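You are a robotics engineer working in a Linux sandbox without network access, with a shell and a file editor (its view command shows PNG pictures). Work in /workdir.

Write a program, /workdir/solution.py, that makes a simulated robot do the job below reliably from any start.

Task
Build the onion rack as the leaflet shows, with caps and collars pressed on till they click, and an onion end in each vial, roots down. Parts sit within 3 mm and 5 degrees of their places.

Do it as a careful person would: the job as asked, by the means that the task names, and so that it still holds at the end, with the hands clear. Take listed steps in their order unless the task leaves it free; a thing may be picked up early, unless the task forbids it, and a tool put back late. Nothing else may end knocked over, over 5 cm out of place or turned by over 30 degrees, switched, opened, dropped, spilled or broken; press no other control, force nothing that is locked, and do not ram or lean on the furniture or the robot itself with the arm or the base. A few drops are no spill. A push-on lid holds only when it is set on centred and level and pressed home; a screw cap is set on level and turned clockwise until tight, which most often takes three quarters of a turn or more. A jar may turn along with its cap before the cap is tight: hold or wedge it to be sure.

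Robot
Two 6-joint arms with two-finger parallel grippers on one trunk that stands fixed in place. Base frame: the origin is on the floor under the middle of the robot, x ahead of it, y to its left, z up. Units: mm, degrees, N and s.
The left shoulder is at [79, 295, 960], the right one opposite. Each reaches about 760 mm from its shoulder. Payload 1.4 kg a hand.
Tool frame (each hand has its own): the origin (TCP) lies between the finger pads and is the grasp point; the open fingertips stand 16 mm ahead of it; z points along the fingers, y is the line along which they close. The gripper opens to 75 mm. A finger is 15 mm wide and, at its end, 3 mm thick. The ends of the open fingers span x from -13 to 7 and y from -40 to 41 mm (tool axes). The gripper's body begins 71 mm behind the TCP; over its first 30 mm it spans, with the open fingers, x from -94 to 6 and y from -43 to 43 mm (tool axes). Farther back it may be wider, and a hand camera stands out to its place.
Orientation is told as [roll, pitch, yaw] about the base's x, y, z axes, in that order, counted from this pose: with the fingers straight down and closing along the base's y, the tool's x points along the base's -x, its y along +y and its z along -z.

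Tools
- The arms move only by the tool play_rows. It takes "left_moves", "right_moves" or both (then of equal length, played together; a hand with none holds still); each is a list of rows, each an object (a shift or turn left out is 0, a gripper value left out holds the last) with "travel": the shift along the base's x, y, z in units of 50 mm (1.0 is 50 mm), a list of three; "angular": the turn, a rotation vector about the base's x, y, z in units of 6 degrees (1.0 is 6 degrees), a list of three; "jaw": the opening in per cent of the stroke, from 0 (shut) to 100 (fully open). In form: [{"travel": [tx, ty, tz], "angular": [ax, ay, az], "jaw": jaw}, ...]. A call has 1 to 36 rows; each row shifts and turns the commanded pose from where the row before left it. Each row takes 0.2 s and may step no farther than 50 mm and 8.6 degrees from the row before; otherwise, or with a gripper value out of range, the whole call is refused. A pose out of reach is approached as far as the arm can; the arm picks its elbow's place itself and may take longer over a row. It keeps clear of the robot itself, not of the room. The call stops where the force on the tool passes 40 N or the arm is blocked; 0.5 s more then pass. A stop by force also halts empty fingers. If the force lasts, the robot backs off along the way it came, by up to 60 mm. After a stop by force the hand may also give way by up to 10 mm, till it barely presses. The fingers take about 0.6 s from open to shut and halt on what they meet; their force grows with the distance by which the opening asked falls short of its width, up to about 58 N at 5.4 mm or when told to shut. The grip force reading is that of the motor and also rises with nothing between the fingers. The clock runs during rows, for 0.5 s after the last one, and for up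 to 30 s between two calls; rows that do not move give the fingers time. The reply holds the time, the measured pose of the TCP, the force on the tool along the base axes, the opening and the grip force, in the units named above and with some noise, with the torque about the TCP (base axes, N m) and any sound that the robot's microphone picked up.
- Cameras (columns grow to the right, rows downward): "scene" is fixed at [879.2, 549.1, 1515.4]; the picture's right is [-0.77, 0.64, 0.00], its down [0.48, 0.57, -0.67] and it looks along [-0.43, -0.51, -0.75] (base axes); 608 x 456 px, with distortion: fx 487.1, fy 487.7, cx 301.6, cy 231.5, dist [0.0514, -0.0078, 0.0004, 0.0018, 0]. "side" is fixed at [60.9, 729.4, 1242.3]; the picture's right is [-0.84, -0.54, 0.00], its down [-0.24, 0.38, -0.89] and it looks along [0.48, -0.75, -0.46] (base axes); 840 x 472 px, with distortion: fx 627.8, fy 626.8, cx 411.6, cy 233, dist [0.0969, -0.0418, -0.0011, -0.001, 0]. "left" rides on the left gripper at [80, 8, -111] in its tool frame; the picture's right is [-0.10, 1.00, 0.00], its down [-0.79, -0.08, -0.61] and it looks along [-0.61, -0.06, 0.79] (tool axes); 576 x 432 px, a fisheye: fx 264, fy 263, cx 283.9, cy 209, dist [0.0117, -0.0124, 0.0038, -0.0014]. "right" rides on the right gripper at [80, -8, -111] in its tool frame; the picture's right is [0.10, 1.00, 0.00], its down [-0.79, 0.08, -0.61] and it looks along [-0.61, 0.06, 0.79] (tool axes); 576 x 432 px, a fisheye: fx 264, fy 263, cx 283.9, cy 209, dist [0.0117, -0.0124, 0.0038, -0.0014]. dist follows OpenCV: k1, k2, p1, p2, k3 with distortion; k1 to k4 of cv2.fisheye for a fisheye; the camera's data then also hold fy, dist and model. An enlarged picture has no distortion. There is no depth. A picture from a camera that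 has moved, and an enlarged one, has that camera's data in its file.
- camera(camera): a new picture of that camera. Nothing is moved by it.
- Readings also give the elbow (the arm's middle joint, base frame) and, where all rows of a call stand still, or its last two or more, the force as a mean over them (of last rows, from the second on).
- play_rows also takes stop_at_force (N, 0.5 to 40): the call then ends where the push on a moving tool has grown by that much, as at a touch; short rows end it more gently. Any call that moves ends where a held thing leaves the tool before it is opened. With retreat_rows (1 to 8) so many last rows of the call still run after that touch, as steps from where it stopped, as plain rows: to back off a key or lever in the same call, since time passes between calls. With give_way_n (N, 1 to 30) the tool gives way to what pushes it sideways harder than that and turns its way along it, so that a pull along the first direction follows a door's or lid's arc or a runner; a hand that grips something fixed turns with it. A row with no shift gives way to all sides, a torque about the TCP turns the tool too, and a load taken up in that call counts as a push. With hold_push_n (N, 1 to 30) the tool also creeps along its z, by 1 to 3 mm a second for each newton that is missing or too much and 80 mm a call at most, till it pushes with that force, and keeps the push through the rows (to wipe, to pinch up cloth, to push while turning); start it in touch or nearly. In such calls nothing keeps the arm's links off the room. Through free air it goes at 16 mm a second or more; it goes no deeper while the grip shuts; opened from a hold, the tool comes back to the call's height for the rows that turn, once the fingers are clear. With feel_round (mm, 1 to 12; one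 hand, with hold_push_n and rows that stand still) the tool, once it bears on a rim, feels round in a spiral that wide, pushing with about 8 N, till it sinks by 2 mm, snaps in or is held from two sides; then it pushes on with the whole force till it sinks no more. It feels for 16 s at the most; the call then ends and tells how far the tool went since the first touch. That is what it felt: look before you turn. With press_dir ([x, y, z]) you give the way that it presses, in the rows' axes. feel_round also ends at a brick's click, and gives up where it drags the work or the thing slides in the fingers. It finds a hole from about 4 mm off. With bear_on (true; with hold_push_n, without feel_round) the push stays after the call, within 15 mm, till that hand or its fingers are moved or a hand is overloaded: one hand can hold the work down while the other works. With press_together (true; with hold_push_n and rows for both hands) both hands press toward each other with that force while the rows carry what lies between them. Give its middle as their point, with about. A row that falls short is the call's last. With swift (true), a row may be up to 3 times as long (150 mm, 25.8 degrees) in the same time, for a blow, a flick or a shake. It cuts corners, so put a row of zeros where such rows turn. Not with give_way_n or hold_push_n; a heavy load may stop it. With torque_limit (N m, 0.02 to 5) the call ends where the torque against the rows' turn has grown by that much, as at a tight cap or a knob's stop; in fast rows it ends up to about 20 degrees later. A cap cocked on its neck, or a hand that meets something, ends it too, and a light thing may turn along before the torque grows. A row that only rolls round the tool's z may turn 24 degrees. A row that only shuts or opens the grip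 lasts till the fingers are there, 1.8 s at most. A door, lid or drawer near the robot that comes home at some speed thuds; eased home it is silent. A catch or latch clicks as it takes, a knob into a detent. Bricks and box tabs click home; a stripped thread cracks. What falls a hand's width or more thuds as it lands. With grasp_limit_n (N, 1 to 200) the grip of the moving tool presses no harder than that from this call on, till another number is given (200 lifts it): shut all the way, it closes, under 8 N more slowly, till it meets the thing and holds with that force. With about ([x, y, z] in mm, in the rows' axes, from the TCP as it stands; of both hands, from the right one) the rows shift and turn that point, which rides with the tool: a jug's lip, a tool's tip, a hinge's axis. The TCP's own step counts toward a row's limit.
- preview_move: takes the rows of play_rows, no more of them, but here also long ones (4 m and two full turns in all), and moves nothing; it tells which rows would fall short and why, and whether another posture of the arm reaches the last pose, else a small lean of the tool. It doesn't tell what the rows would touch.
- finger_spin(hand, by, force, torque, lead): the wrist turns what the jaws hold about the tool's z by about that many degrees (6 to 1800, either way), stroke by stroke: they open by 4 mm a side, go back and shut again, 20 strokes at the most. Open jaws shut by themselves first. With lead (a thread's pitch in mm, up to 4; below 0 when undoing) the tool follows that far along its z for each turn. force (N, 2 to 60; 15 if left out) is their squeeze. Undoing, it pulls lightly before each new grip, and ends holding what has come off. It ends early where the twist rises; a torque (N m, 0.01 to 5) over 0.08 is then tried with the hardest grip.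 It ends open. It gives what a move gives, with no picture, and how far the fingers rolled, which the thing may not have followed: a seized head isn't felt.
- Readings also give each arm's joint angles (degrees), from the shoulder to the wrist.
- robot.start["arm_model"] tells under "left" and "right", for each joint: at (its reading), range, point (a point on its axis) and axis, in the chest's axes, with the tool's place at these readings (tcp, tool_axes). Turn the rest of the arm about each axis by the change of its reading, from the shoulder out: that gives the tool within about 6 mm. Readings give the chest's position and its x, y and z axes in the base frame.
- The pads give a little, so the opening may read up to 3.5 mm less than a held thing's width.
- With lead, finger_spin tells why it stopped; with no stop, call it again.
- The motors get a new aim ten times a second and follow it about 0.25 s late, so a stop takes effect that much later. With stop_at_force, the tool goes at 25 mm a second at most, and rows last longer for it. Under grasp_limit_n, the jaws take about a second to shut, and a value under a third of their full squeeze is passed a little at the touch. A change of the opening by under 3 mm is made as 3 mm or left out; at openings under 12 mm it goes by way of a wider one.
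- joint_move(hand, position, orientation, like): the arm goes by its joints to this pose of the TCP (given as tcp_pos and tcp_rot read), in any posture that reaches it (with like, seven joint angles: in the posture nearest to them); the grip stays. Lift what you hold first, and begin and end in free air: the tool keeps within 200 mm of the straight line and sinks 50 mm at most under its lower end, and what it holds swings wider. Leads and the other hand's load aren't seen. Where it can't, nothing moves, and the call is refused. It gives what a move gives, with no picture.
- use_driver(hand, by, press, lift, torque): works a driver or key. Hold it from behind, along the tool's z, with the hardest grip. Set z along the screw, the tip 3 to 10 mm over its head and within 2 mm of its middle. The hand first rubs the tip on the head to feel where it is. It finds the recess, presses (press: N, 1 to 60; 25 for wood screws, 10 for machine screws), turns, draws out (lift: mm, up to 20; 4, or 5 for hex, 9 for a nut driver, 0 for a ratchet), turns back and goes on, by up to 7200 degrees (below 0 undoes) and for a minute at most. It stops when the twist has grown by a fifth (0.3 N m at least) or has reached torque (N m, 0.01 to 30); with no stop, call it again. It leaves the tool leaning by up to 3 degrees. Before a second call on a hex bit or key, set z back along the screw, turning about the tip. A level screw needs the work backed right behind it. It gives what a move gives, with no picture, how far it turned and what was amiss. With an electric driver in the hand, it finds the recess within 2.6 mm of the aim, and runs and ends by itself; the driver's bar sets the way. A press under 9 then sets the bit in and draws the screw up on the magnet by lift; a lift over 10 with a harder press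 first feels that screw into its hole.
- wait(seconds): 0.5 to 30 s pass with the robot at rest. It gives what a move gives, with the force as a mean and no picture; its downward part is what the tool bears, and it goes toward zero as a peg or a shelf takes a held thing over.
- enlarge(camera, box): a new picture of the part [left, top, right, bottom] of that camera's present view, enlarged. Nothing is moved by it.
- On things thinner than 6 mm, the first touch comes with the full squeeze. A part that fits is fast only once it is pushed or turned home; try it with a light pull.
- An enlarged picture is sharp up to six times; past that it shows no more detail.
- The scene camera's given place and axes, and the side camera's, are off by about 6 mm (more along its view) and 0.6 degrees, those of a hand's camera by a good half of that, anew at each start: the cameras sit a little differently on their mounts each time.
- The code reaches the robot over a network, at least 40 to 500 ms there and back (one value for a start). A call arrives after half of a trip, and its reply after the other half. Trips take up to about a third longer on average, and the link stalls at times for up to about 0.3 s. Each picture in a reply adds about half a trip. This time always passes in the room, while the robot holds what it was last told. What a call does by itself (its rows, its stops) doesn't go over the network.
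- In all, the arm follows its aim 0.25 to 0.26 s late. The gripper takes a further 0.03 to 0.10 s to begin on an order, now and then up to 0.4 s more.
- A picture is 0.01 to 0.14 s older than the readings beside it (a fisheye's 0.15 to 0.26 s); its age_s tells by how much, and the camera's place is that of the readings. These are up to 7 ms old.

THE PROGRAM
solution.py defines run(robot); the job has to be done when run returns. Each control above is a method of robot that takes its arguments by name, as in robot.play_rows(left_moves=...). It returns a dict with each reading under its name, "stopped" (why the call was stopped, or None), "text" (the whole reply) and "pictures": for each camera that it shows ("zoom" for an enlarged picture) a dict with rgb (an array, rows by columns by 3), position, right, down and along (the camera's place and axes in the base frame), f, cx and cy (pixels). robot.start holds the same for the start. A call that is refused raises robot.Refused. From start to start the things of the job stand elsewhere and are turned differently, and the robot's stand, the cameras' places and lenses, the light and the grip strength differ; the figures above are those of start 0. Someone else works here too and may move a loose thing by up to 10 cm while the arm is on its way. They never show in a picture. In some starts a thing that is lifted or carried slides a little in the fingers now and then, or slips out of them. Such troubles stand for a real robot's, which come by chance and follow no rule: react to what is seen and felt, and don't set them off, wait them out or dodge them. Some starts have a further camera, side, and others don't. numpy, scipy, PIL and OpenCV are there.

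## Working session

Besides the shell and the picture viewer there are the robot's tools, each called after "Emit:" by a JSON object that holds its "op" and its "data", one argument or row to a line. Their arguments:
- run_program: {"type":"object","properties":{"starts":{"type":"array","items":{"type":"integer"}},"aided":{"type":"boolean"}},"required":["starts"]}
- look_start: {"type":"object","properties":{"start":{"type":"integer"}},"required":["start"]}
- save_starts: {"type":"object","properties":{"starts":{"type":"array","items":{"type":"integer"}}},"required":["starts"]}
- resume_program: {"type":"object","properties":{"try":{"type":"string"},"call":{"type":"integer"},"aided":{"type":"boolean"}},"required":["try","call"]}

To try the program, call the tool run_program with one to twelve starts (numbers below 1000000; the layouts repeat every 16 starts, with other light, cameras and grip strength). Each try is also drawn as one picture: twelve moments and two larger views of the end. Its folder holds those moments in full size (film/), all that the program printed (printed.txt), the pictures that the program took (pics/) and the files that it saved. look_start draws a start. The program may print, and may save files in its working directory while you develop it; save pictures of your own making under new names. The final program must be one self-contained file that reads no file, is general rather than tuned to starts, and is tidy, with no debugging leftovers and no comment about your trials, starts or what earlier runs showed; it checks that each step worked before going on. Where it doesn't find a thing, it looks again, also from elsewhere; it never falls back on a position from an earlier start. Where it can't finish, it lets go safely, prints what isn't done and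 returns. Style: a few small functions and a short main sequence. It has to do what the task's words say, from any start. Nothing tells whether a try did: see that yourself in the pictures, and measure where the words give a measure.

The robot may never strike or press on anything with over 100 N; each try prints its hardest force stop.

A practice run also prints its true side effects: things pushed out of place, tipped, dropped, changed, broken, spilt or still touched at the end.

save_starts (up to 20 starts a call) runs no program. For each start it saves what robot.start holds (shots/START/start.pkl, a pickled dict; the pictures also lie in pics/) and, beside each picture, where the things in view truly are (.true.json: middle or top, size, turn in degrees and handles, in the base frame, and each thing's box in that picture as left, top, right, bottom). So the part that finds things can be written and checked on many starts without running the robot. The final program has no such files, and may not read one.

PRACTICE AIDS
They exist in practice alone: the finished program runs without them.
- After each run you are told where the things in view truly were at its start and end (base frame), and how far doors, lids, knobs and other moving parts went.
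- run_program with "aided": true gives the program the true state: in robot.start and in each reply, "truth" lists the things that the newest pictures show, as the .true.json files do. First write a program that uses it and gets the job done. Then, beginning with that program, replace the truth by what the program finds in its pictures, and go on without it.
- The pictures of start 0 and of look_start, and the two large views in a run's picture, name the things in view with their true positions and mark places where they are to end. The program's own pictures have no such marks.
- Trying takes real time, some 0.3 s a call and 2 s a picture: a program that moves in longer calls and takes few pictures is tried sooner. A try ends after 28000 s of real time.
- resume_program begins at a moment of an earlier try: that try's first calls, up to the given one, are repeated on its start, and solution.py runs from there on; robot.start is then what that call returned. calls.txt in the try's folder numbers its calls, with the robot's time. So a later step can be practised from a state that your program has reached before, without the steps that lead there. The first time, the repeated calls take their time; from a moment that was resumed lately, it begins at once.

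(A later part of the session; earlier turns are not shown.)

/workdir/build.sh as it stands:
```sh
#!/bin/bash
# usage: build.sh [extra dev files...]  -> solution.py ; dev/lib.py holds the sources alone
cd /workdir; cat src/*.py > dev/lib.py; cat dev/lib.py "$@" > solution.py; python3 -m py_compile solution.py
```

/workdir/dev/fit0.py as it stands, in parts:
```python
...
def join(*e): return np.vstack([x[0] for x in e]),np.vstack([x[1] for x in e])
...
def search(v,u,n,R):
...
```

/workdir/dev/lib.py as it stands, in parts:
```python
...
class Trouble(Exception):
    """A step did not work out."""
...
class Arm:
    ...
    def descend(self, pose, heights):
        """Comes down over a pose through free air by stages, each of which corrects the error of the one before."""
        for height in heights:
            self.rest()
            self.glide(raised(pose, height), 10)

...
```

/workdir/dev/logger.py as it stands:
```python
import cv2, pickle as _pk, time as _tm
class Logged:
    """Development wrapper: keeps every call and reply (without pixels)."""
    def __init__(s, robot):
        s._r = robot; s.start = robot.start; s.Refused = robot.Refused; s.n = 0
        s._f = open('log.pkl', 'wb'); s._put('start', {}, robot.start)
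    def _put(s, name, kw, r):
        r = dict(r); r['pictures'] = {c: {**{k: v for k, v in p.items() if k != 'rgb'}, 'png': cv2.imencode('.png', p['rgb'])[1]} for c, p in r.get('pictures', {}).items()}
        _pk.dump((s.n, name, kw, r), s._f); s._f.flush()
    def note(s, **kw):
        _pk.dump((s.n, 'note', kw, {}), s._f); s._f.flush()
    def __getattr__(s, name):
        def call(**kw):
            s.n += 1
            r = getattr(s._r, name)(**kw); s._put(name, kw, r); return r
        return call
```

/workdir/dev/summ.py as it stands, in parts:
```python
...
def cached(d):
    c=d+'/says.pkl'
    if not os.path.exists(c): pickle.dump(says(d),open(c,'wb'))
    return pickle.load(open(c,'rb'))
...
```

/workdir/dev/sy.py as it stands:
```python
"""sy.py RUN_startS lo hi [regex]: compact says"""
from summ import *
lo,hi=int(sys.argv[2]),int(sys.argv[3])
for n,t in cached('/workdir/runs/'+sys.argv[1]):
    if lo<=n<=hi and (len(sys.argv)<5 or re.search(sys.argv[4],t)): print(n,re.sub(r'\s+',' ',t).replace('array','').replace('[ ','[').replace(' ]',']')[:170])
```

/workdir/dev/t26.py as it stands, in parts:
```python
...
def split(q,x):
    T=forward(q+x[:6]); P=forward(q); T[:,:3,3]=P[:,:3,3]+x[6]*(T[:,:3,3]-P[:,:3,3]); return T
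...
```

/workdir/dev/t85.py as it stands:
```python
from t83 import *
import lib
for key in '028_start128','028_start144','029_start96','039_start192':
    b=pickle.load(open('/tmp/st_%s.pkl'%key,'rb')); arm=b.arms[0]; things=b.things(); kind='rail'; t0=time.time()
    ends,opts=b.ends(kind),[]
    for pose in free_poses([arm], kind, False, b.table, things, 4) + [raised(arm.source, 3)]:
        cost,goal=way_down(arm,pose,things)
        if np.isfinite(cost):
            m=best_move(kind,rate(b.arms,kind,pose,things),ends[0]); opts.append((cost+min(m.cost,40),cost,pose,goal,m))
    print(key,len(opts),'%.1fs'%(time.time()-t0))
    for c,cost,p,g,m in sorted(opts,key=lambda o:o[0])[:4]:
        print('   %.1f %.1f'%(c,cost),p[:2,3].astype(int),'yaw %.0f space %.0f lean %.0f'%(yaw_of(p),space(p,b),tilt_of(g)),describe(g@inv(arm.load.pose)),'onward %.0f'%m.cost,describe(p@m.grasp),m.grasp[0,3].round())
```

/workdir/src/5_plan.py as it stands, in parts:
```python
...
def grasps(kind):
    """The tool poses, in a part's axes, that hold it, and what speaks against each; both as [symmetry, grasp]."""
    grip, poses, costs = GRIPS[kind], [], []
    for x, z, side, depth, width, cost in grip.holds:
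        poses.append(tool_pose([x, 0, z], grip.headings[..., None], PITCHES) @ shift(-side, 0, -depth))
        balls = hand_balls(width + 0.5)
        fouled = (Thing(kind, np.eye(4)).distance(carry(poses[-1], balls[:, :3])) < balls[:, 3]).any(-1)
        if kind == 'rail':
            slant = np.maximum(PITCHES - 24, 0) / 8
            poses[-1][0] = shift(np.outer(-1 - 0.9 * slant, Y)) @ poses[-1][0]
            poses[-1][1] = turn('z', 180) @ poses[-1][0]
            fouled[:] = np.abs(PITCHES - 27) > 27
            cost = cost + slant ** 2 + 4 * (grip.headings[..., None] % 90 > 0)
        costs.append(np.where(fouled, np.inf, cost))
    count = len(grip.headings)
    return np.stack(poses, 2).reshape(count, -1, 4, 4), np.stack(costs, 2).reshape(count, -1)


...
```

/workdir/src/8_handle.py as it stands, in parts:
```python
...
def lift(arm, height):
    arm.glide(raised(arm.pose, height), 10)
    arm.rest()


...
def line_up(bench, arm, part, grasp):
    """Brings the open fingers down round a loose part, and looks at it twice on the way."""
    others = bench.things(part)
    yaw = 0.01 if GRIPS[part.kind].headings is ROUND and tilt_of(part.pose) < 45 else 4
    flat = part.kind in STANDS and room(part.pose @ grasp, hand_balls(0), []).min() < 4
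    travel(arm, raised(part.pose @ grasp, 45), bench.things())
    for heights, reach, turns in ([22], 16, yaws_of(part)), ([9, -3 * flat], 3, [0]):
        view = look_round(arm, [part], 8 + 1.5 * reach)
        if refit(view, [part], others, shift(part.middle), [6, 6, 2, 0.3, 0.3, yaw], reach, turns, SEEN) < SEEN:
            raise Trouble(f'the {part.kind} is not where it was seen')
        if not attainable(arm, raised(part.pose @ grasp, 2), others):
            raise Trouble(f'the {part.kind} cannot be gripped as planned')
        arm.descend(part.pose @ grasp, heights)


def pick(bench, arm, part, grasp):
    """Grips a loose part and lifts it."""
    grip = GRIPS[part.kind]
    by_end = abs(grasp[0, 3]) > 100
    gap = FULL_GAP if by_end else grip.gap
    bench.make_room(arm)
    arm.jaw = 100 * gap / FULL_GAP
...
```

```bash
cd /workdir && python - <<'EOF'
def sub(path, old, new):
    s=open(path).read(); assert s.count(old)==1,(path,old,s.count(old)); open(path,'w').write(s.replace(old,new))
sub('src/8_handle.py','''        arm.descend(part.pose @ grasp, heights)

''','''        arm.descend(part.pose @ grasp, heights)
    for limit in 3.5, 4.5:  # friction in the joints may keep the hand high
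        if (arm.pose - part.pose @ grasp)[2, 3] > limit:
            arm.descend(part.pose @ grasp, [-3 * flat])
    if (arm.pose - part.pose @ grasp)[2, 3] > 7:
        lift(arm, 45)
        raise Trouble(f'the fingers do not get down round the {part.kind}')

''')
EOF
cat src/6_find.py
```

```text
# ---------------------------------------------------------------- finding things

# How high the rail lies on its riser, and an onion in its cradle.
STANDS = {'rail': 12, 'onion': 13.5}


def colours(view):
    """Redness, greenness and brightness of each pixel, as logarithms relative to the table top. Red or green that is
    burnt out is taken to outdo the next channel as it does on the table."""
    if not hasattr(view, 'colours'):
        mix = np.float32([[1, 0, -1], [-0.5, 1, -0.5], [1 / 3, 1 / 3, 1 / 3]]).T
        rgb = cv2.GaussianBlur(view.rgb.astype(np.float32), (0, 0), 1.0)
        pixels = view.project(grid((400, 620), (-420, 350), 10, TABLE))
        values = sample(rgb, pixels)[view.shows(pixels)]
        values = np.log(values[values.max(1) <= max(248, np.percentile(values.max(1), 10))] + 6) @ mix
        table = np.median(values[values[:, 2] >= np.percentile(values[:, 2], 40)], axis=0) @ inv(mix)
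        light = np.log(rgb + 6) - table
        for channel in 1, 0:
            burnt = (rgb[..., channel] > 248) & (rgb[..., 2] < 232)
            light[burnt, channel] = light[burnt, channel:channel + 2].max(1)
        view.colours = light @ mix
    return view.colours


def spot_base(view, heights):
    """Ideas of the base's pose: the best places for a bluish dark rectangle with lighter surroundings."""
    for height, margin in product(heights, (0.1, 0.055)):
        points = grid((200, 800), (-450, 400), 5, height + 22)
        pixels = view.project(points)
        red, _, bright = np.moveaxis(sample(colours(view), pixels), 2, 0)
        slate = (((red < -2 * margin) & (bright < -3 * margin)) - 0.4) * view.shows(pixels)
        best = (-np.inf,)
        for yaw in range(0, 180, 5):
            distance = Thing('base', turn('z', yaw)).distance(grid((-190, 191), (-190, 191), 5, 14))
            merit = cv2.filter2D(slate, -1, (distance <= 0) - 0.7 * (distance > 10) * (distance < 30), borderType=0)
            best = max(best, (merit.max(), yaw, *points.reshape(-1, 3)[merit.argmax()]))
        yield shift(*best[2:4], height) @ turn('z', best[1])


def fit_base(view, guesses, parts=()):
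    """The share of the base's edges that a picture confirms, and the base's pose, from the best of the guesses. The
    parts are those on it, in its axes."""
    fits = []
    for pose in guesses:
        rack = [Thing('base', pose), *(part.moved(pose) for part in parts)]
        for spread, reach, turns in ([15] * 3 + [4] * 3, 45, range(-9, 10, 3)), *[([6] * 3 + [2] * 3, 10, [0])] * 2:
            share = refit(view, rack, (), shift(rack[0].middle), spread, reach, turns)
        fits.append((share, rack[0].pose))
        if share > 0.85:
            break
    return max(fits, key=lambda fit: fit[0])


def unexplained(view, known):
    """Where a picture shows neither the hand nor a known thing."""
    free = 1 - view.blind
    for thing in known:
        paint(free, view.project(thing.skin), 0, 3)
    return free


def nearness(view, points):
    return np.clip(2 - norm(points - view.eye, axis=-1) / 330, 0, 1)


def likeness(view, kind):
    """How much each pixel has a kind's colour, from 0 to 1."""
    red, green, bright = np.moveaxis(colours(view), 2, 0)
    if kind == 'table':
        return 1.0 * (red > -0.04) * (bright > -0.8)
    if kind in ('collar', 'onion'):
        return np.clip((green - 0.06) / 0.35, 0, 1)
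    return np.clip(red / 0.15 - 1.3, 0, 1) * ((green < -0.01) == (kind == 'cap'))


def vote(views, kind, points, known):
    """For points in space, the share of the views in which they have a kind's colour."""
    votes = weights = 0
    for view in views:
        pixels = view.project(points)
        weight = sample(unexplained(view, known), pixels, outside=0) * nearness(view, points)
        votes, weights = votes + weight * sample(likeness(view, kind), pixels), weights + weight
    return votes / (weights + 0.15)


def colour_maps(views, kind, poses, known, cells):
    """For each pose over the origin, how well such a part on each cell fits the views' colours."""
    tall = Thing(kind, poses[0]).middle[2] > 30
    heights = (np.arange(6, 84, 15) if tall else np.arange(5, 24, 6.5))[:, None, None, None] * Z
    votes = vote(views, kind, cells + heights, known)
    half = 4 * int(np.abs(Thing(kind, poses[0]).skin[:, :2]).max() / 4 + 5)
    window = grid((-half, half + 1), (-half, half + 1), 4, 0) + heights
    for pose in poses:
        distance = Thing(kind, pose).distance(window)
        inside = np.clip(0.3 - distance / 3, 0, 1)
        if kind == 'onion':
            inside *= np.interp(carry(inv(pose), window)[..., 2], [30, 105], [-0.3, 1])
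        around = (distance > 7) & (distance < 15) & inside.any(axis=(1, 2), keepdims=True)
        kernels = inside / np.abs(inside).sum() - around / around.sum()
        yield sum(cv2.filter2D(layer, -1, kernel, borderType=0)
                  for layer, kernel in zip(votes, kernels) if kernel.any())


def edge_merit(view, poses, edges, free, blur, strong):
    """For each pose, the share of the edges that the view shows at all, and the share that it confirms."""
    points, directions = carry(poses, edges[0]), edges[1] @ np.swapaxes(poses[..., :3, :3], -1, -2)
    pixels, across = view.edge_pixels(points.reshape(-1, 3), directions.reshape(-1, 3))
    shown = sample(free, pixels, outside=0)
    confirmed = shown * np.clip(contrast(view.slopes(blur), pixels, across) / strong, -1, 1)
    return np.array([shown, confirmed]).reshape(2, len(poses), -1).mean(2)


def edge_maps(views, kind, poses, known, cells):
    """For each pose over the origin, how well such a round part on each cell fits the views' edges."""
    edges = [column[::6] for column in Thing('can', np.eye(4), SHAPES[kind]).edges([300, 0, 300])]
    for pose in poses:
        votes = weights = 0
        for view in views:
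            near = nearness(view, cells) * view.shows(view.project(cells + 20 * Z))
            shares = np.zeros((2, *near.shape))
            if near.any():
                places = shift(cells[near > 0]) @ pose
                ex, ey, _ = (inv(places) @ view.pose[:, 3])[:, :3].T
                places = places @ turn('z', np.degrees(np.arctan2(ey, ex)))
                shares[:, near > 0] = edge_merit(view, places, edges, unexplained(view, known), 1.3, 0.25)
            shares = ndimage.maximum_filter(shares, (1, 2, 2))
            votes, weights = votes + near * shares[1], weights + near * shares[0]
        yield votes / (weights + 0.7)


def candidates(views, kind, lying, known, table, stands):
    """Parts of a kind at the poses that the views speak for, each with its merit, the best first."""
    low, high = table.skin.min(0) + 12, table.skin.max(0) - 12
    cells = grid((low[0], high[0]), (low[1], high[1]), 4, TABLE)
    on_stand = np.all([stand.distance(cells + Z) > 0 for stand in stands], 0) != bool(stands)
    yaws = range(0, 360, 5) if lying else range(0, 180, 3) if kind == 'rail' else [0]
    poses = [raised(resting(kind, yaw, lying), height) for height in sorted({0, STANDS.get(kind, 0)}) for yaw in yaws]
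    maps = np.array(list((edge_maps if kind == 'vial' else colour_maps)(views, kind, poses, known, cells)))
    if kind in STANDS:
        maps[:len(yaws)] *= ~on_stand
        maps[len(yaws):] *= on_stand
    merit, best = maps.max(0), maps.argmax(0)
    merit *= np.min([thing.distance(cells + 14 * Z) for thing in known], 0) > 6
    peaks = np.argwhere((merit == ndimage.maximum_filter(merit, 9)) & (merit > 0.1))
    found = [(merit[i, j], Thing(kind, shift(cells[i, j]) @ poses[best[i, j]])) for i, j in peaks]
    return sorted(found, key=lambda candidate: -candidate[0])


def yaws_of(part):
    """The turns at which to look for a part. A post's colours tell nothing about its turn."""
    return range(-45, 45, 9) if part.kind == 'post' else [0]


def confirm(views, part, others):
    """Fits a part in the views that show it best, and gives the share of its edges that they confirm."""
    def worth(view):
        points = part.skin
        shown = view.shows(view.project(points)) & ~np.any([other.hides(view.eye, points, 0) for other in others], 0)
        return shown.mean() ** 3 / norm(part.middle - view.eye)

    yaw = 0.01 if part.kind in ('cap', 'vial', 'collar') else 3
    fits = [align(view, [part], shift(part.middle), [4, 4, 0.3, 0.01, 0.01, yaw], 7, others, yaws_of(part))
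            for view in sorted(views, key=worth)[-3:]]
    middle = np.median([part.moved(move).middle for move, _ in fits], axis=0)
    part.pose = max(fits, key=lambda fit: fit[1])[0] @ part.pose
    part.pose = shift(middle - part.middle) @ part.pose
    return np.mean([share for _, share in fits])


def find_parts(views, kind, count, known, table, stands):
    """Up to so many loose parts of a kind."""
    rated = [(merit * confirm(views, part, known), part) for lying in {kind == 'onion', kind in LYING}
             for merit, part in candidates(views, kind, lying, known, table, stands)[:count + 3]]
    parts = []
    for merit, part in sorted(rated, key=lambda candidate: -candidate[0]):
        if merit > 0.16 and all(other.distance(np.vstack([part.skin, part.middle])).min() > -2 for other in parts):
            parts.append(part)
    return parts[:count]


def stands_under(part):
    """The riser under the rail, or an onion's share of the cradle with its two forks."""
    if part.kind == 'rail':
        return [Thing('stand', level(part.pose), [(130, 35, 0, 0, 4)])]
    pose = level(part.pose @ turn('y', -90))
    forks = [Thing('fork', pose @ shift(x, 0, 0), [(2, 11, 0, 0, 22)]) for x in (33, 98)]
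    return [Thing('stand', pose @ shift(66, 0, 0), [(72, 30, 0, 0, 5)]), *forks]


def find_leaflet(views):
    """The leaning leaflet, by the edges of its board."""
    poses = np.array([shift(x, y, TABLE) @ turn('z', yaw) @ turn('y', 28)
                      for x in range(600, 860, 8) for y in range(-300, 200, 8) for yaw in range(-12, 13, 3)])
    corners = [(0, -212, 300), (0, -212, 0), (0, 212, 0), (0, 212, 300)]
    edges = joined(segment(corners[i - 1], corners[i], 35) for i in range(4))
    merit = sum(edge_merit(view, poses, edges, 1 - view.blind, 2, 0.5)[1] for view in views)
    return Thing('leaflet', poses[merit.argmax()])


def find_table(views, known):
    """A column through that part of the table top which is in reach, where its width best fits the table's colour."""
    cells, across = grid((170, 830), (-720, 560), 5, TABLE), TABLE_WIDTH // 5 + 1
    top = vote(views, 'table', cells, known) - 0.45
    right = np.convolve(top.sum(0), np.ones(across), 'valid').argmax()
    x, y, _ = cells[top[:, right:right + across].sum(1).cumsum().argmin(), right] + 5 * X
    half = (830 - x) / 2, TABLE_WIDTH / 2
    return Thing('table', shift(x + half[0], y + half[1], TABLE), [(*half, 0, -100, 100)])
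```

```bash
cd /workdir && sed -n 12,183p src/3_vision.py; cat dev/t_stock.py dev/exp_fall.py
```

```text
def paint(image, pixels, value, margin):
    """Fills the convex hull of pixel positions, and a margin round it."""
    hull = cv2.convexHull(np.clip(pixels, -3000, 3000).astype(np.int32))
    cv2.fillConvexPoly(image, hull, value)
    cv2.polylines(image, [hull], True, value, margin)


def contrast(slopes, pixels, across):
    """By how much a picture changes more across expected edges than along them."""
    du, dv = (sample(slope, pixels) for slope in slopes)
    cu, cv = across[..., :1], across[..., 1:]
    return norm(du * cu + dv * cv, axis=-1) - norm(dv * cu - du * cv, axis=-1)


class View:
    """A hand camera's picture, wide or enlarged, with the camera's pose and a map of what the hand hides."""

    def __init__(self, picture):
        self.rgb = picture['rgb']
        self.focal = np.array([picture['f'], picture.get('fy', picture['f'])])
        self.centre = np.array([picture['cx'], picture['cy']])
        self.fisheye = picture['dist'] if picture.get('model') == 'fisheye' else None
        self.pose = frame(np.array([picture['right'], picture['down'], picture['along']]).T, picture['position'])
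        self.tone = cv2.GaussianBlur(np.sqrt(self.rgb.astype(np.float32) + 4), (0, 0), 0.8)
        self.blind = np.zeros(self.rgb.shape[:2], np.float32)
        if self.fisheye is not None:
            rows, columns = np.indices(self.blind.shape)
            self.blind[np.hypot(columns - self.centre[0], rows - self.centre[1]) > 1.06 * self.focal[0]] = 1

    @property
    def eye(self):
        return self.pose[:3, 3]

    def project(self, points):
        p = (np.asarray(points, float) - self.eye) @ self.pose[:3, :3]
        if self.fisheye is None:
            return p[..., :2] / np.maximum(p[..., 2:], 1) * self.focal + self.centre
        radius = np.hypot(p[..., 0], p[..., 1]) + 1e-9
        angle = np.minimum(np.arctan2(radius, p[..., 2]), 1.5)
        bent = angle * np.polyval([*self.fisheye[3::-1], 1], angle ** 2)
        return p[..., :2] * (bent / radius)[..., None] * self.focal + self.centre

    def cover(self, points):
        """Marks the convex hull of the points as hidden."""
        paint(self.blind, self.project(points), 1, 2 + int(self.focal[0] / 100))

    def shows(self, pixels):
        return sample(self.blind, pixels, outside=1) < 0.01

    def edge_pixels(self, points, directions):
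        """Where edge points fall in the picture, and the unit vectors across the edges there."""
        pixels = self.project(points)
        along = self.project(points + 0.1 * directions) - pixels
        return pixels, along[:, ::-1] * [-1, 1] / (norm(along, axis=1, keepdims=True) + 1e-9)

    def slopes(self, blur):
        tone = cv2.GaussianBlur(self.tone, (0, 0), blur)
        return cv2.Sobel(tone, -1, 1, 0) * (blur / 4), cv2.Sobel(tone, -1, 0, 1) * (blur / 4)

    def edges_across(self, pixels, across, strong, reach):
        """The few clearest edges of the picture across each expected edge: how far across they lie, and how clear
        they are, from 0 to 1."""
        steps = np.arange(-reach - 1.5, reach + 1.51, 0.5)
        lines = pixels[:, None] + steps[:, None] * across[:, None]
        along = across[:, None, ::-1] * [-1, 1] * max(0.7, self.focal[0] / 600)
        profile = sum(sample(self.tone, lines + k * along) for k in range(-2, 3)) / 5
        slope = norm(profile[:, 2:] - profile[:, :-2], axis=2) / strong
        a, b, c = slope[:, :-2], slope[:, 1:-1], slope[:, 2:]
        offset = steps[2:-2] + 0.5 * np.clip(0.5 * (a - c) / (a - 2 * b + c - 1e-9), -1, 1)
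        peaks = b * (b >= c) * (b > a)
        best = np.argsort(-peaks, axis=1)[:, :6]
        return np.take_along_axis(offset, best, 1), np.minimum(np.take_along_axis(peaks, best, 1), 1)


def visible_edges(view, things, others):
    """The things' edge points that neither they, the others nor the hand hide, and the contrast to expect. Onions lean
    freely in the rack, so they count only on their own."""
    found = []
    for thing in [thing for thing in things if thing.kind != 'onion'] or things:
        points, directions = thing.edges(view.eye)
        shown = view.shows(view.project(points))
        for other in (*things, *others):
            if other is not thing and shown.any():
                shown &= ~other.hides(view.eye, points, -0.15 if other in things else 1.5)
        strong = np.full((shown.sum(), 1), 0.15 if thing.kind == 'vial' else 0.4)
        found.append((points[shown], directions[shown], strong))
    return joined(found)


def slide_edges(view, pixels, across, strong, reach):
    """Slides the expected edges over the picture. Gives the slide at which most of them meet an edge, and its merit."""
    stride = max(1.5, reach / 12)
    steps = stride * np.arange(-np.ceil(reach / stride), np.ceil(reach / stride) + 1)
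    slides = np.stack(np.meshgrid(steps, steps), -1).reshape(-1, 2)
    at = pixels + slides[:, None]
    merit = np.clip(contrast(view.slopes(max(1, 0.6 * stride)), at, across) / strong[:, 0] / 2, -1, 1) * view.shows(at)
    merit = merit.mean(1) * (1 - 0.1 * (norm(slides, axis=1) / (reach + stride)) ** 2)
    return slides[merit.argmax()], merit.max()


def settle(x, rates, offsets, clear, widths, tries):
    """Moves parameters that are expected to be 0 +- 1 till the expected edges lie on edges of the picture, from several
    starts and with ever narrower tolerance. Gives the best outcome, its merit, and the share of confirmed edges."""
    count, tight = len(rates), widths[-1]
    scatter = np.linalg.cholesky(inv(np.eye(6) + rates.T @ rates / (count * (1.5 * widths[0]) ** 2)))
    steps = np.random.default_rng(0).normal(size=(tries, 6)) @ scatter.T * (np.arange(tries) > 0)[:, None]
    for width in np.repeat(widths, 2):
        misses = offsets - (steps @ rates.T)[..., None]
        pulls = clear * np.exp(-0.5 * (misses / width) ** 2)
        weights = pulls / (pulls.sum(2, keepdims=True) + 0.15) * 40 / count / (0.7 * width) ** 2
        stiffness = (weights.sum(2)[:, None] * rates.T) @ rates + np.eye(6)
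        steps = np.linalg.solve(stiffness, ((weights * offsets).sum(2) @ rates - x)[..., None])[..., 0]
    misses = offsets - (steps @ rates.T)[..., None]
    shares = (clear / (1 + (misses / (1.4 * tight)) ** 4)).max(2).mean(1)
    merits = shares - np.minimum((x + steps) ** 2, 16).sum(1) / 150
    best = merits.argmax()
    return x + steps[best], merits[best], shares[best]


def align(view, things, pivot, spread, reach, others=(), turns=(0,)):
    """Fits things, as one body, to a picture.

    They may shift and turn about the pivot pose's axes by about spread (three mm, three degrees); they are looked
    for within reach mm and at the given turns about the pivot's z. Returns the motion that puts them right and
    the share of their edges that the picture then confirms.
    """
    scale = view.focal[0] / np.mean([norm(thing.middle - view.eye) for thing in things])
    tight, loose = np.hypot(0.45, 0.17 * scale), max(1.5, scale, reach * scale / 12)

    def motion(x, angle):
        return pivot @ twist(x * spread) @ turn('z', angle) @ inv(pivot)

    def expect(x, angle):
        move = motion(x, angle)
        points, directions, strong = visible_edges(view, [thing.moved(move) for thing in things], others)
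        if len(points) < 20:
            raise Trouble('out of sight')
        pixels, across = view.edge_pixels(points, directions)
        rates = [view.project(carry(motion(x + 0.01 * e, angle) @ inv(move), points)) - pixels for e in np.eye(6)]
        return pixels, across, strong, np.stack(rates, 2) / 0.01

    def start(angle):
        pixels, across, strong, rates = expect(np.zeros(6), angle)
        slide, merit = slide_edges(view, pixels, across, strong, reach * scale)
        rates, wanted = rates.reshape(-1, 6), np.tile(slide, len(pixels))
        stiffness = rates.T @ rates + len(pixels) * (0.5 * loose) ** 2 * np.eye(6)
        return merit + (angle == 0), angle, np.linalg.solve(stiffness, rates.T @ wanted)

    def finish(angle, x):
        for width, tries in (loose, 40), (np.sqrt(loose * tight), 10), (tight, 1):
            pixels, across, strong, rates = expect(x, angle)
            found, rates = view.edges_across(pixels, across, strong, 5 * width), np.einsum('ni,nik->nk', across, rates)
            x, merit, share = settle(x, rates, *found, np.geomspace(width, tight, 4), tries)
        return merit - 0.05 * (angle != 0), float(share), motion(x, angle)

    try:
        fits = [finish(angle, x) for _, angle, x in sorted(map(start, turns), key=lambda first: -first[0])[:4]]
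    except Trouble:
        return np.eye(4), 0.0
    _, share, move = max(fits, key=lambda fit: fit[0])
    return move, share


def refit(view, things, others, pivot, spread, reach, turns=(0,), least=0.0):
    """Corrects the poses of things, as one body, if a picture confirms at least a share of their edges. Returns
    the share that it confirms."""
    move, share = align(view, things, pivot, spread, reach, others, turns)
    if share >= least:
        for thing in things:
            thing.pose = move @ thing.pose
    return share
"""t_stock.py RUN_startS...: redo the first take_stock and fit_base of a logged run, compare with the truth"""
from dbg import *
import time,lib
KINDS={'slate base':'base','square post':'post','vial rail':'rail','growing vial':'vial','green onion end':'onion','post cap':'cap','vial collar':'collar'}
def stock(key,which=0):
    pics={}; truth=[]; k=0
    for n,name,kw,r in load(key):
        if name=='start': st=r
        for t in r.get('truth',[]):
            truth=[s for s in truth if not(s['name']==t['name'] and norm(np.subtract(s['centre'],t['centre']))<15)]+[t]
        if name=='camera': pics[n]=r['pictures'][kw['camera']]
        if name=='note' and kw.get('what')=='stock':
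            if k==which: break
            k+=1
    views=[]
    for num,pose,tool,gap in kw['views']:
        v=View(pics[num]); v.pose=pose; views.append(v)
        for piece in hand_pieces(gap): v.cover(carry(tool,piece))
    things=[Thing(*t) for t in kw['things']]
    b=Bench(Fake(st)); b.rack=things[:kw['rack']]; b.table=Thing('table',*kw['table']); b.fixtures=[t for t in things if t.kind in('leaflet','wall','platform')]
    return b,views,truth
if __name__=='__main__':
  for key in sys.argv[1:]:
    b,views,truth=stock(key); t0=time.time(); b.table=find_table(views,[*b.rack,b.fixtures[1]])
    sh=[fit_base(v,[b.rack[0].pose])[0] for v in views]; t1=time.time()
    print(key,'base',' '.join('%.0f'%(100*s) for s in sh),'%.0fs'%(t1-t0))
    B=[t for t in truth if t['name']=='slate base'][0]; B=shift(*B['centre'][:2],740)@turn('z',B['yaw'])
    if B[:3,0]@b.rack[0].pose[:3,0]<0: B=B@turn('z',180)
    W=b.rack[0].pose@inv(B); log=[]; c0=lib.confirm; cand0=lib.candidates; cm={}
    def cand(*a):
        r=cand0(*a); cm.update({p:m for m,p in r}); return r
    def conf(v,p,o):
        s=c0(v,p,o); log.append((p,s)); return s
    lib.confirm=conf; lib.candidates=cand; take_stock(b,views); lib.confirm=c0; lib.candidates=cand0
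    for kind in SEATS:
        T=[(carry(W,[t['centre']])[0],t['yaw']+yaw_of(W)) for t in truth if KINDS[t['name']]==kind]; o=[]
        for p,s in log:
            if p.kind==kind:
                c,y=min(T,key=lambda t:norm(t[0]-p.middle)); d=norm((c-p.middle)[:2])
                o.append('%s%.0fx%.0f:%s'%('+' if p in b.loose else '-',100*cm[p],100*s,('%.0f'%d+('/%.0f'%wrap(yaw_of(p.pose)-y,90) if kind=='post' else '')) if d<30 else 'X'))
        print('  ',kind,*o,end=';')
    print(' %.0fs'%(time.time()-t1),flush=True)

_pick = pick
def pick(bench, arm, part, grasp):
    _pick(bench, arm, part, grasp)
    if part.kind == 'post' and tilt_of(part.pose) < 45 and _dbg.setdefault('falls', 0) < 2:
        _dbg['falls'] += 1
        axis = turn('z', 25 * arm.robot.n)[:3, 0]
        for sign in 1, -1:
            pose = displaced(arm.pose, np.r_[0, 0, -8, sign * 32 * axis])
            if arm.solve(pose)[1] > 0 and room(pose, hand_balls(60), bench.things()).min() > 5:
                arm.glide(pose, 15)
                break
        arm.load = None
        arm.play([arm.target] * 4, gap=60)
        lift(arm, 40)
        raise Trouble('the post was dropped on purpose')


_install = install
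def install(bench, kind):
    if kind == 'post':
        _install(bench, kind)
```

```bash
cd /workdir/dev; export OMP_NUM_THREADS=1 OPENBLAS_NUM_THREADS=1; for s in 208 272; do echo == $s; python sy.py 042_start$s 100 300 | grep -v STOCK | sed '/PLAN cap/,$d' | cut -c1-150; done; for s in 224 240 256 288; do echo == $s; python sy.py 042_start$s 100 300 | grep -v STOCK | sed '/PLAN cap/,$d' | grep -E "picked|sight|enter|STOP|CHECK" | cut -c1-130 | head -6; done; python sy.py 042_start240 0 999 STOP
```

```text
== 208
103  CHECK post 0.75 [0.1 -0.6 0.7 0.1 -0.8 0.6] true (([0.5, -0.5, 0.]), 0) calls 1 ok
103 PLAN rail left final [689 40 758] -> [533 -42 811] cost 27.4 pitch 42>42 hold [56.7 7.8 12.8] t=197 cpu 2
111  picked: moved [-2.3 0.5 -1.5] share 0.76 gap 21.4 load [9.7 -1.6 -3.5] true (([7.5, -1.7, -5.]), 31)
113 TROUBLE the rail cannot be put in as it now sits in the hand
113  sight load 0.73 [-5.5 0.1 9.9 -0.4 -30.5 0.1] rack 0.68 [-1.2 0.8 0.9] tilt 30 true (([0. , -0.6, -1.1]), 30)
163  set down rail load 0.77 [-0.1 0.1 0. 0. -0.4 -0.] true (([-2. , -1.6, -2.6]), 0)
163 PLAN rail left final [610 170 746] -> [532 -43 812] cost 10.7 pitch 33>33 hold [0. 8.2 17.9] t=330 cpu 0
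171  picked: moved [-3.6 -0.7 -0.5] share 0.77 gap 21.4 load [0.5 -0. 1.1] true (([1.9, -1.9, -5.]), 17)
173 TROUBLE the rail cannot be put in as it now sits in the hand
173  sight load 0.68 [-1.6 -0.5 4.7 -0.1 -17.5 -0.1] rack 0.67 [-1.3 0.9 -0.1] tilt 18 true (([-0. , -0.6, -0.1]), 18)
223  set down rail load 0.74 [-0. -0. 0.1 0. -0.6 -0.] true (([-3.3, -1.8, -2.6]), 0)
223 PLAN rail left final [610 170 746] -> [532 -43 812] cost 11.3 pitch 24>24 hold [56. 6.2 18.8] t=461 cpu 0
231  picked: moved [-4.1 0.2 -0.8] share 0.77 gap 23.0 load [4. 0. -0.6] true (([4.3, -1.6, -2.6]), 5)
233  sight load 0.71 [-4. -0.5 4. -0.4 -4.5 0.2] rack 0.69 [-0.6 0.5 0.1] tilt 4 true (([-0.5, -0.7, -0.5]), 5)
235  sight load 0.71 [-0.1 0.2 0.1 0. -0.3 0.1] rack 0.72 [0. 0.8 0.1] tilt 1 true (([-0.4, -1. , 0.7]), 2)
238  enter True h 7.0 [-2.1 2.7 4.6 0.8 0.6 -0.1] F [5.8, -3.3, 0.8] gap 22.9 clicks 0 true (([-2., 2., 4.]), 1)
239  sink True h 1.5 [-0.7 1. -0.2 0.6 0.3 -0.2] F [1.9, -0.6, -0.7] gap 22.7 clicks 0 true (([-1., -0., 0.]), 1)
243  CHECK rail 0.88 [0.3 0.5 0.1 -0.2 0.5 0.1] true (([0., 0., 0.]), 0) calls 1 ok
== 272
103  CHECK post 0.80 [-0.9 -0.3 1.9 0.3 -0.6 0.4] true (([0.5, -0.5, 0.]), 0) calls 1 ok
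103 PLAN rail left final [688 41 757] -> [532 -42 812] cost 26.0 pitch 42>42 hold [56.7 7.8 12.8] t=185 cpu 1
111  picked: moved [-1.5 0. -2.3] share 0.79 gap 22.1 load [8.2 -1.6 -4.] true (([4.8, -1.3, -3.2]), 24)
113  sight load 0.77 [-3.2 0.1 8.1 -0.2 -24.4 0.1] rack 0.73 [-0.2 1. 0.2] tilt 24 true (([-0.5, -0.4, 0.3]), 24)
115  sight load 0.81 [0.1 -0. 0. 0. -0.4 0.] rack 0.78 [1. -0.4 -0.7] tilt 1 true (([0.4, -0.4, -0.1]), 1)
118  enter False h 20.8 [-3.3 3.6 20.2 -0.1 -0.5 0.] F [-3.1, 1.7, 4.1] gap 22.1 clicks 0 true (([-0.8, 2. , 22.]), 0)
122  sight load 0.80 [-0. 0.1 0.4 -0.2 -0.3 0.1] rack 0.78 [-0.6 -0.4 0.3] tilt 0 true (([1.1, -0.3, -0.4]), 0)
124 TROUBLE the rail cannot be put in as it now sits in the hand
124  sight load 0.76 [0.2 -0.1 -0.1 -0.1 -0.2 -0.1] rack 0.77 [0.6 -0.3 -0.5] tilt 1 true (([1.2, -0.5, -0.1]), 1)
174  set down rail load 0.79 [-1.2 0.2 3.1 -0.4 -6.2 0.] true (([2.3, -0.5, -2.6]), 0)
174 PLAN rail left final [610 170 746] -> [532 -42 812] cost 10.2 pitch 33>33 hold [0. 8.2 17.9] t=332 cpu 0
182  picked: moved [-1. 1.1 -0.8] share 0.84 gap 21.9 load [0.4 -0. 0.3] true (([3.1, -1.8, -4.1]), 15)
184 TROUBLE the rail cannot be put in as it now sits in the hand
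184  sight load 0.75 [-1.4 -0.4 4.7 -0.1 -17.3 -0.] rack 0.74 [-0.4 1.4 -0.7] tilt 18 true (([-0. , -0. , 0.4]), 18)
228 TROUBLE the rail cannot be put down as it now sits in the hand
266  set down rail load 0.82 [-0.1 0. 0. 0. -0.3 -0.] true (([4.1, -1.1, -5.1]), 0)
266 PLAN rail left final [610 170 746] -> [533 -42 812] cost 11.2 pitch 24>24 hold [56. 6.2 18.8] t=530 cpu 0
274  picked: moved [-0. 0.5 -1.2] share 0.86 gap 23.9 load [2. 0. -0.1] true (([3.6, -0.6, -0.3]), 0)
276  sight load 0.76 [-1.5 -0.5 1.3 -0.1 -0.5 0.] rack 0.74 [-0.9 0.5 -0.7] tilt 1 true (([-0.1, -0.9, -0.2]), 2)
278  sight load 0.78 [-0. 0. 0. 0. -0.1 0.] rack 0.76 [0.3 0.1 0.2] tilt 0 true (([-0.3, -0.6, -0.2]), 0)
281  enter True h 6.1 [-3.1 3.4 3.5 0.8 0.7 -0.2] F [1.2, -0.4, 0.5] gap 23.9 clicks 0 true (([-3., 2., 4.]), 1)
282  sink True h 0.0 [-0.8 1.7 -1.1 0.4 0.2 -0.2] F [3.2, -1.6, 3.0] gap 23.9 clicks 0 true (([-1., -0., 0.]), 0)
286  CHECK rail 0.86 [-0.4 0.6 -0.2 -0.1 0.5 -0.2] true (([-1., -0., -0.]), 0) calls 1 ok
== 224
103  CHECK post 0.79 [0.1 -0.1 0.8 -0. -0.9 0.6] true (([0.5, -0.5, 0.]), 0) calls 1 ok
111  picked: moved [-0.5 1.1 -2.4] share 0.81 gap 23.5 load [8.1 -1.6 -5.4] true (([6. , 0.7, -4.3]), 22)
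113  sight load 0.78 [-3. 0.1 6.8 0.1 -20.9 -0.2] rack 0.73 [-1.4 0.8 0.8] tilt 20 true (([-0.6, 0.5, -0.3]), 20)
115  sight load 0.80 [0. -0. -0. -0. 0. 0.] rack 0.79 [1.1 -0.5 -1.1] tilt 1 true (([0.2, 0.3, -0.1]), 1)
118  enter True h 3.4 [-2.2 1.8 1.5 0.5 0.9 -0.1] F [-6.8, 4.1, -1.5] gap 23.5 clicks 0 true (([-2., 2., 2.]), 1)
123  CHECK rail 0.89 [-0.2 0.6 -0.3 -0.1 0.7 0.] true (([-1., -0., -0.]), 0) calls 1 ok
== 240
103  CHECK post 0.79 [-0.2 -0.3 0.6 0.2 0.5 0.6] true (([0.5, -0.5, 0.]), 0) calls 1 ok
110 STOP stopped in row 2 (left hand): the force on the tool passed i
111  picked: moved [-1.9 1.1 -2.] share 0.76 gap 21.4 load [10. -1.6 -2.5] true (([7.7, -1.1, -5.3]), 21)
113  sight load 0.72 [-4.1 -0. 9.3 -0.4 -21.3 -0.1] rack 0.70 [-0.8 0.5 0.7] tilt 21 true (([-0.5, -1. , -1.1]), 21)
115  sight load 0.71 [0. 0.3 0. 0.1 0. 0.2] rack 0.71 [0.9 -0.6 -1.3] tilt 1 true (([0.3, -1.3, -0.2]), 2)
118  enter True h 8.7 [-1.9 2.2 6.5 0.7 0.7 -0.2] F [-1.6, 1.0, 0.6] gap 21.3 clicks 0 true (([-1., 2., 6.]), 1)
== 256
100  picked: moved [-0.7 -0.6 1.] share 0.83 gap 25.1 load [0.9 0. -0.4] true (([1. , 0.3, -0.6]), 1)
102  sight load 0.81 [-0.7 -0.4 -0.2 0.1 -0.8 -0.] rack 0.98 [-1.1 -0.6 -0.4] tilt 9 true (([-0.4, -0.3, -0.7]), 8)
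104  sight load 0.80 [0.3 0. -0.3 -0.1 0.9 -0.4] rack 0.97 [0.2 0.6 0.] tilt 7 true (([0.2, -0.8, -1.1]), 7)
107  enter True h 1.9 [0.1 -0.8 1.8 -0.4 0.2 0.] F [8.2, -3.0, -0.2] gap 25.1 clicks 0 true (([0.5, 0.5, 1.]), 0)
112  CHECK post 0.80 [-0.6 -0.2 2.1 0.3 -0.4 0.] true (([0.5, -0.5, 0.]), 0) calls 1 ok
120  picked: moved [-1. -0.9 -1.8] share 0.88 gap 26.4 load [8. -1.6 -7.2] true (([5.2, -0.4, -1.8]), 13)
== 288
103  CHECK post 0.81 [-0.7 -0.3 1.6 0.3 -0.5 0.1] true (([0.5, -0.5, 0.]), 0) calls 1 ok
111  picked: moved [-1.2 0.2 -1.9] share 0.85 gap 21.3 load [11.9 -1.6 -2.8] true (([10.1, -2.1, -1.8]), 23)
113  sight load 0.81 [-5.7 -0. 9.4 -0.4 -21.3 -0.1] rack 0.73 [-1.1 1.1 0.1] tilt 21 true (([0. , -0. , -0.8]), 21)
115  sight load 0.78 [-0.1 0.1 0. 0. -0.3 0.] rack 0.70 [0.8 -0.5 -0.8] tilt 0 true (([0.6, -0.2, -0.6]), 1)
118  enter True h 4.0 [-1.4 2.3 1.5 0.8 0.8 -0.1] F [1.7, -2.1, 1.0] gap 21.3 clicks 0 true (([-1., 2., 2.]), 1)
123  CHECK rail 0.89 [0.3 0.4 0. -0.1 0.5 -0.3] true (([0., 0., 0.]), 0) calls 1 ok
110 STOP stopped in row 2 (left hand): the force on the tool passed i
```

```bash
cd /workdir/dev; export OMP_NUM_THREADS=1 OPENBLAS_NUM_THREADS=1; cat > t89.py <<'EOF'
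"""rail picks: turn in the grip and outcome against pitch and hold"""
from summ import *
import numpy as np
R={}
for d in sorted(glob.glob('/workdir/runs/0[2-4]*')):
    if not os.path.exists(d+'/log.pkl') or int(d.split('/')[-1][:3]) not in (22,23,27,28,29,32,35,39,42,43,44,45,46): continue
    cur=None
    for n,t in cached(d):
        if t.startswith('PLAN'):
            cur=None
            if t.split()[1]=='rail':
                h=np.array(re.search(r'hold \[(.*?)\]',t).group(1).split(),float); p=int(re.search(r'pitch (\S+)>',t).group(1))
                cur=['?','']; R.setdefault((p,int(abs(h[0])>30)+int(abs(h[0])>100),'deep' if h[2]<16.5 else 'tips'),[]).append(cur)
        elif cur is None: continue
        elif t.strip().startswith('picked'):
            m=re.search(r'\), (\d+)\)',t); cur[0]=m.group(1) if m else '?'
        elif 'TROUBLE' in t: cur[1]+='S' if 'slipped' in t else 'R' if 'cannot be put' in t else 'L' if 'not where' in t else 'T'
        elif 'enter False' in t: cur[1]+='e'
for k in sorted(R): print(k,' '.join(a+b for a,b in R[k]))
EOF
python t89.py
```

```text
(6, 0, 'tips') 7e
(9, 0, 'tips') 0
(12, 0, 'deep') 2
(12, 0, 'tips') 1e
(15, 0, 'deep') 2 8 1 6 4
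(18, 0, 'deep') 2 6e ?S 3 3 2
(21, 0, 'deep') 2 1 2 2 2 2 2 0 1 1 2S 2 1 2eeeeeT 2
(21, 1, 'tips') 1 1 0S
(24, 0, 'deep') 2 0 2 1 1
(24, 1, 'tips') 3e 2 7 5 0
(27, 0, 'deep') 1e 2 5 2T 1 2 2e 1 1 1 1 0 2 2 2 1R
(30, 0, 'deep') 10 0 19 1 1 2 1
(30, 0, 'tips') 15R 14R 13R 14R 15S
(30, 1, 'deep') 1 2
(33, 0, 'deep') 1 1 2S 4 1 1 5 4 4 1 3 13 2 3
(33, 0, 'tips') 19R 17R 15RR
(36, 1, 'deep') 8S ?STTTTTTTTT 8 10 16 13 7
(42, 1, 'deep') 17 9 ?T ?T 17 0 35R 32R 33R 26TTTTTTTTT 27R 20 24 33R 31R 22 15 21 13 24eR 23
(42, 2, 'tips') 2 2 3eeeeeTTTTTTTTTTT
(45, 1, 'deep') ?T ?T
(48, 1, 'deep') ?T ?T ?T
(51, 1, 'deep') ?T ?T ?T
(54, 1, 'deep') ?T ?T ?T ?TT ?T ?T ?T ?TT
```

```bash
cd /workdir && python - <<'EOF'
def sub(path, old, new):
    s=open(path).read(); assert s.count(old)==1,(path,old,s.count(old)); open(path,'w').write(s.replace(old,new))
sub('src/5_plan.py',"""        if kind == 'rail':
            slant""","""        if kind == 'rail':  # it tends to turn between slanting fingers, the more so the less deep they reach
            slant""")
sub('src/5_plan.py',"cost = cost + slant ** 2 + 4","cost = cost + (slant * depth / 4) ** 2 + 4")
EOF
./build.sh && awk 'length>120' solution.py; cd dev; export OMP_NUM_THREADS=1 OPENBLAS_NUM_THREADS=1; timeout 300 python t85.py | awk 'NR%5==1||NR%5==2'; K="post rail" timeout 400 python t_plan.py | sed -E 's/.*\|rail//' | tr '\n' ';'; cd ..; ./build.sh dev/logger.py dev/hooks.py; rm -rf old/src_p; cp -r src old/src_p
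```

```text
028_start128 33 2.3s
   13.1 5.8 [610 170] yaw 90 space 13 lean 12 0/20 onward 7 0/20 56.0
028_start144 33 2.3s
   11.9 4.7 [610 170] yaw 90 space 13 lean 6 0/17 onward 7 0/20 56.0
029_start96 32 2.4s
   17.8 6.6 [515 250] yaw 20 space 12 lean 6 -69/22 onward 11 -70/24 56.0
039_start192 33 2.3s
   12.0 4.6 [610 170] yaw 90 space 14 lean 6 0/16 onward 7 0/20 56.0
 l24(-14/42>-3/42) 3.9s; r1(6/24>-2/24) 0.6s; r1(-6/18>-5/18) 2.6s; r2(3/27>-2/27) 0.5s; r1(10/15>2/15) 0.7s; r16(3/42>-6/42) 0.6s; r1(-6/24>6/24) 0.7s; r4(6/29>-10/29) 0.7s; r2(-1/27>1/27) 0.8s; l2(3/24>1/24) 2.1s; r1(2/20>6/20) 0.6s; r6(0/33>17/33) 0.6s; r2(3/27>2/27) 0.7s; r11(0/36>-12/36) 0.5s; r3(1/29>4/29) 0.7s; r3(-2/29>-13/29) 0.6s;
```

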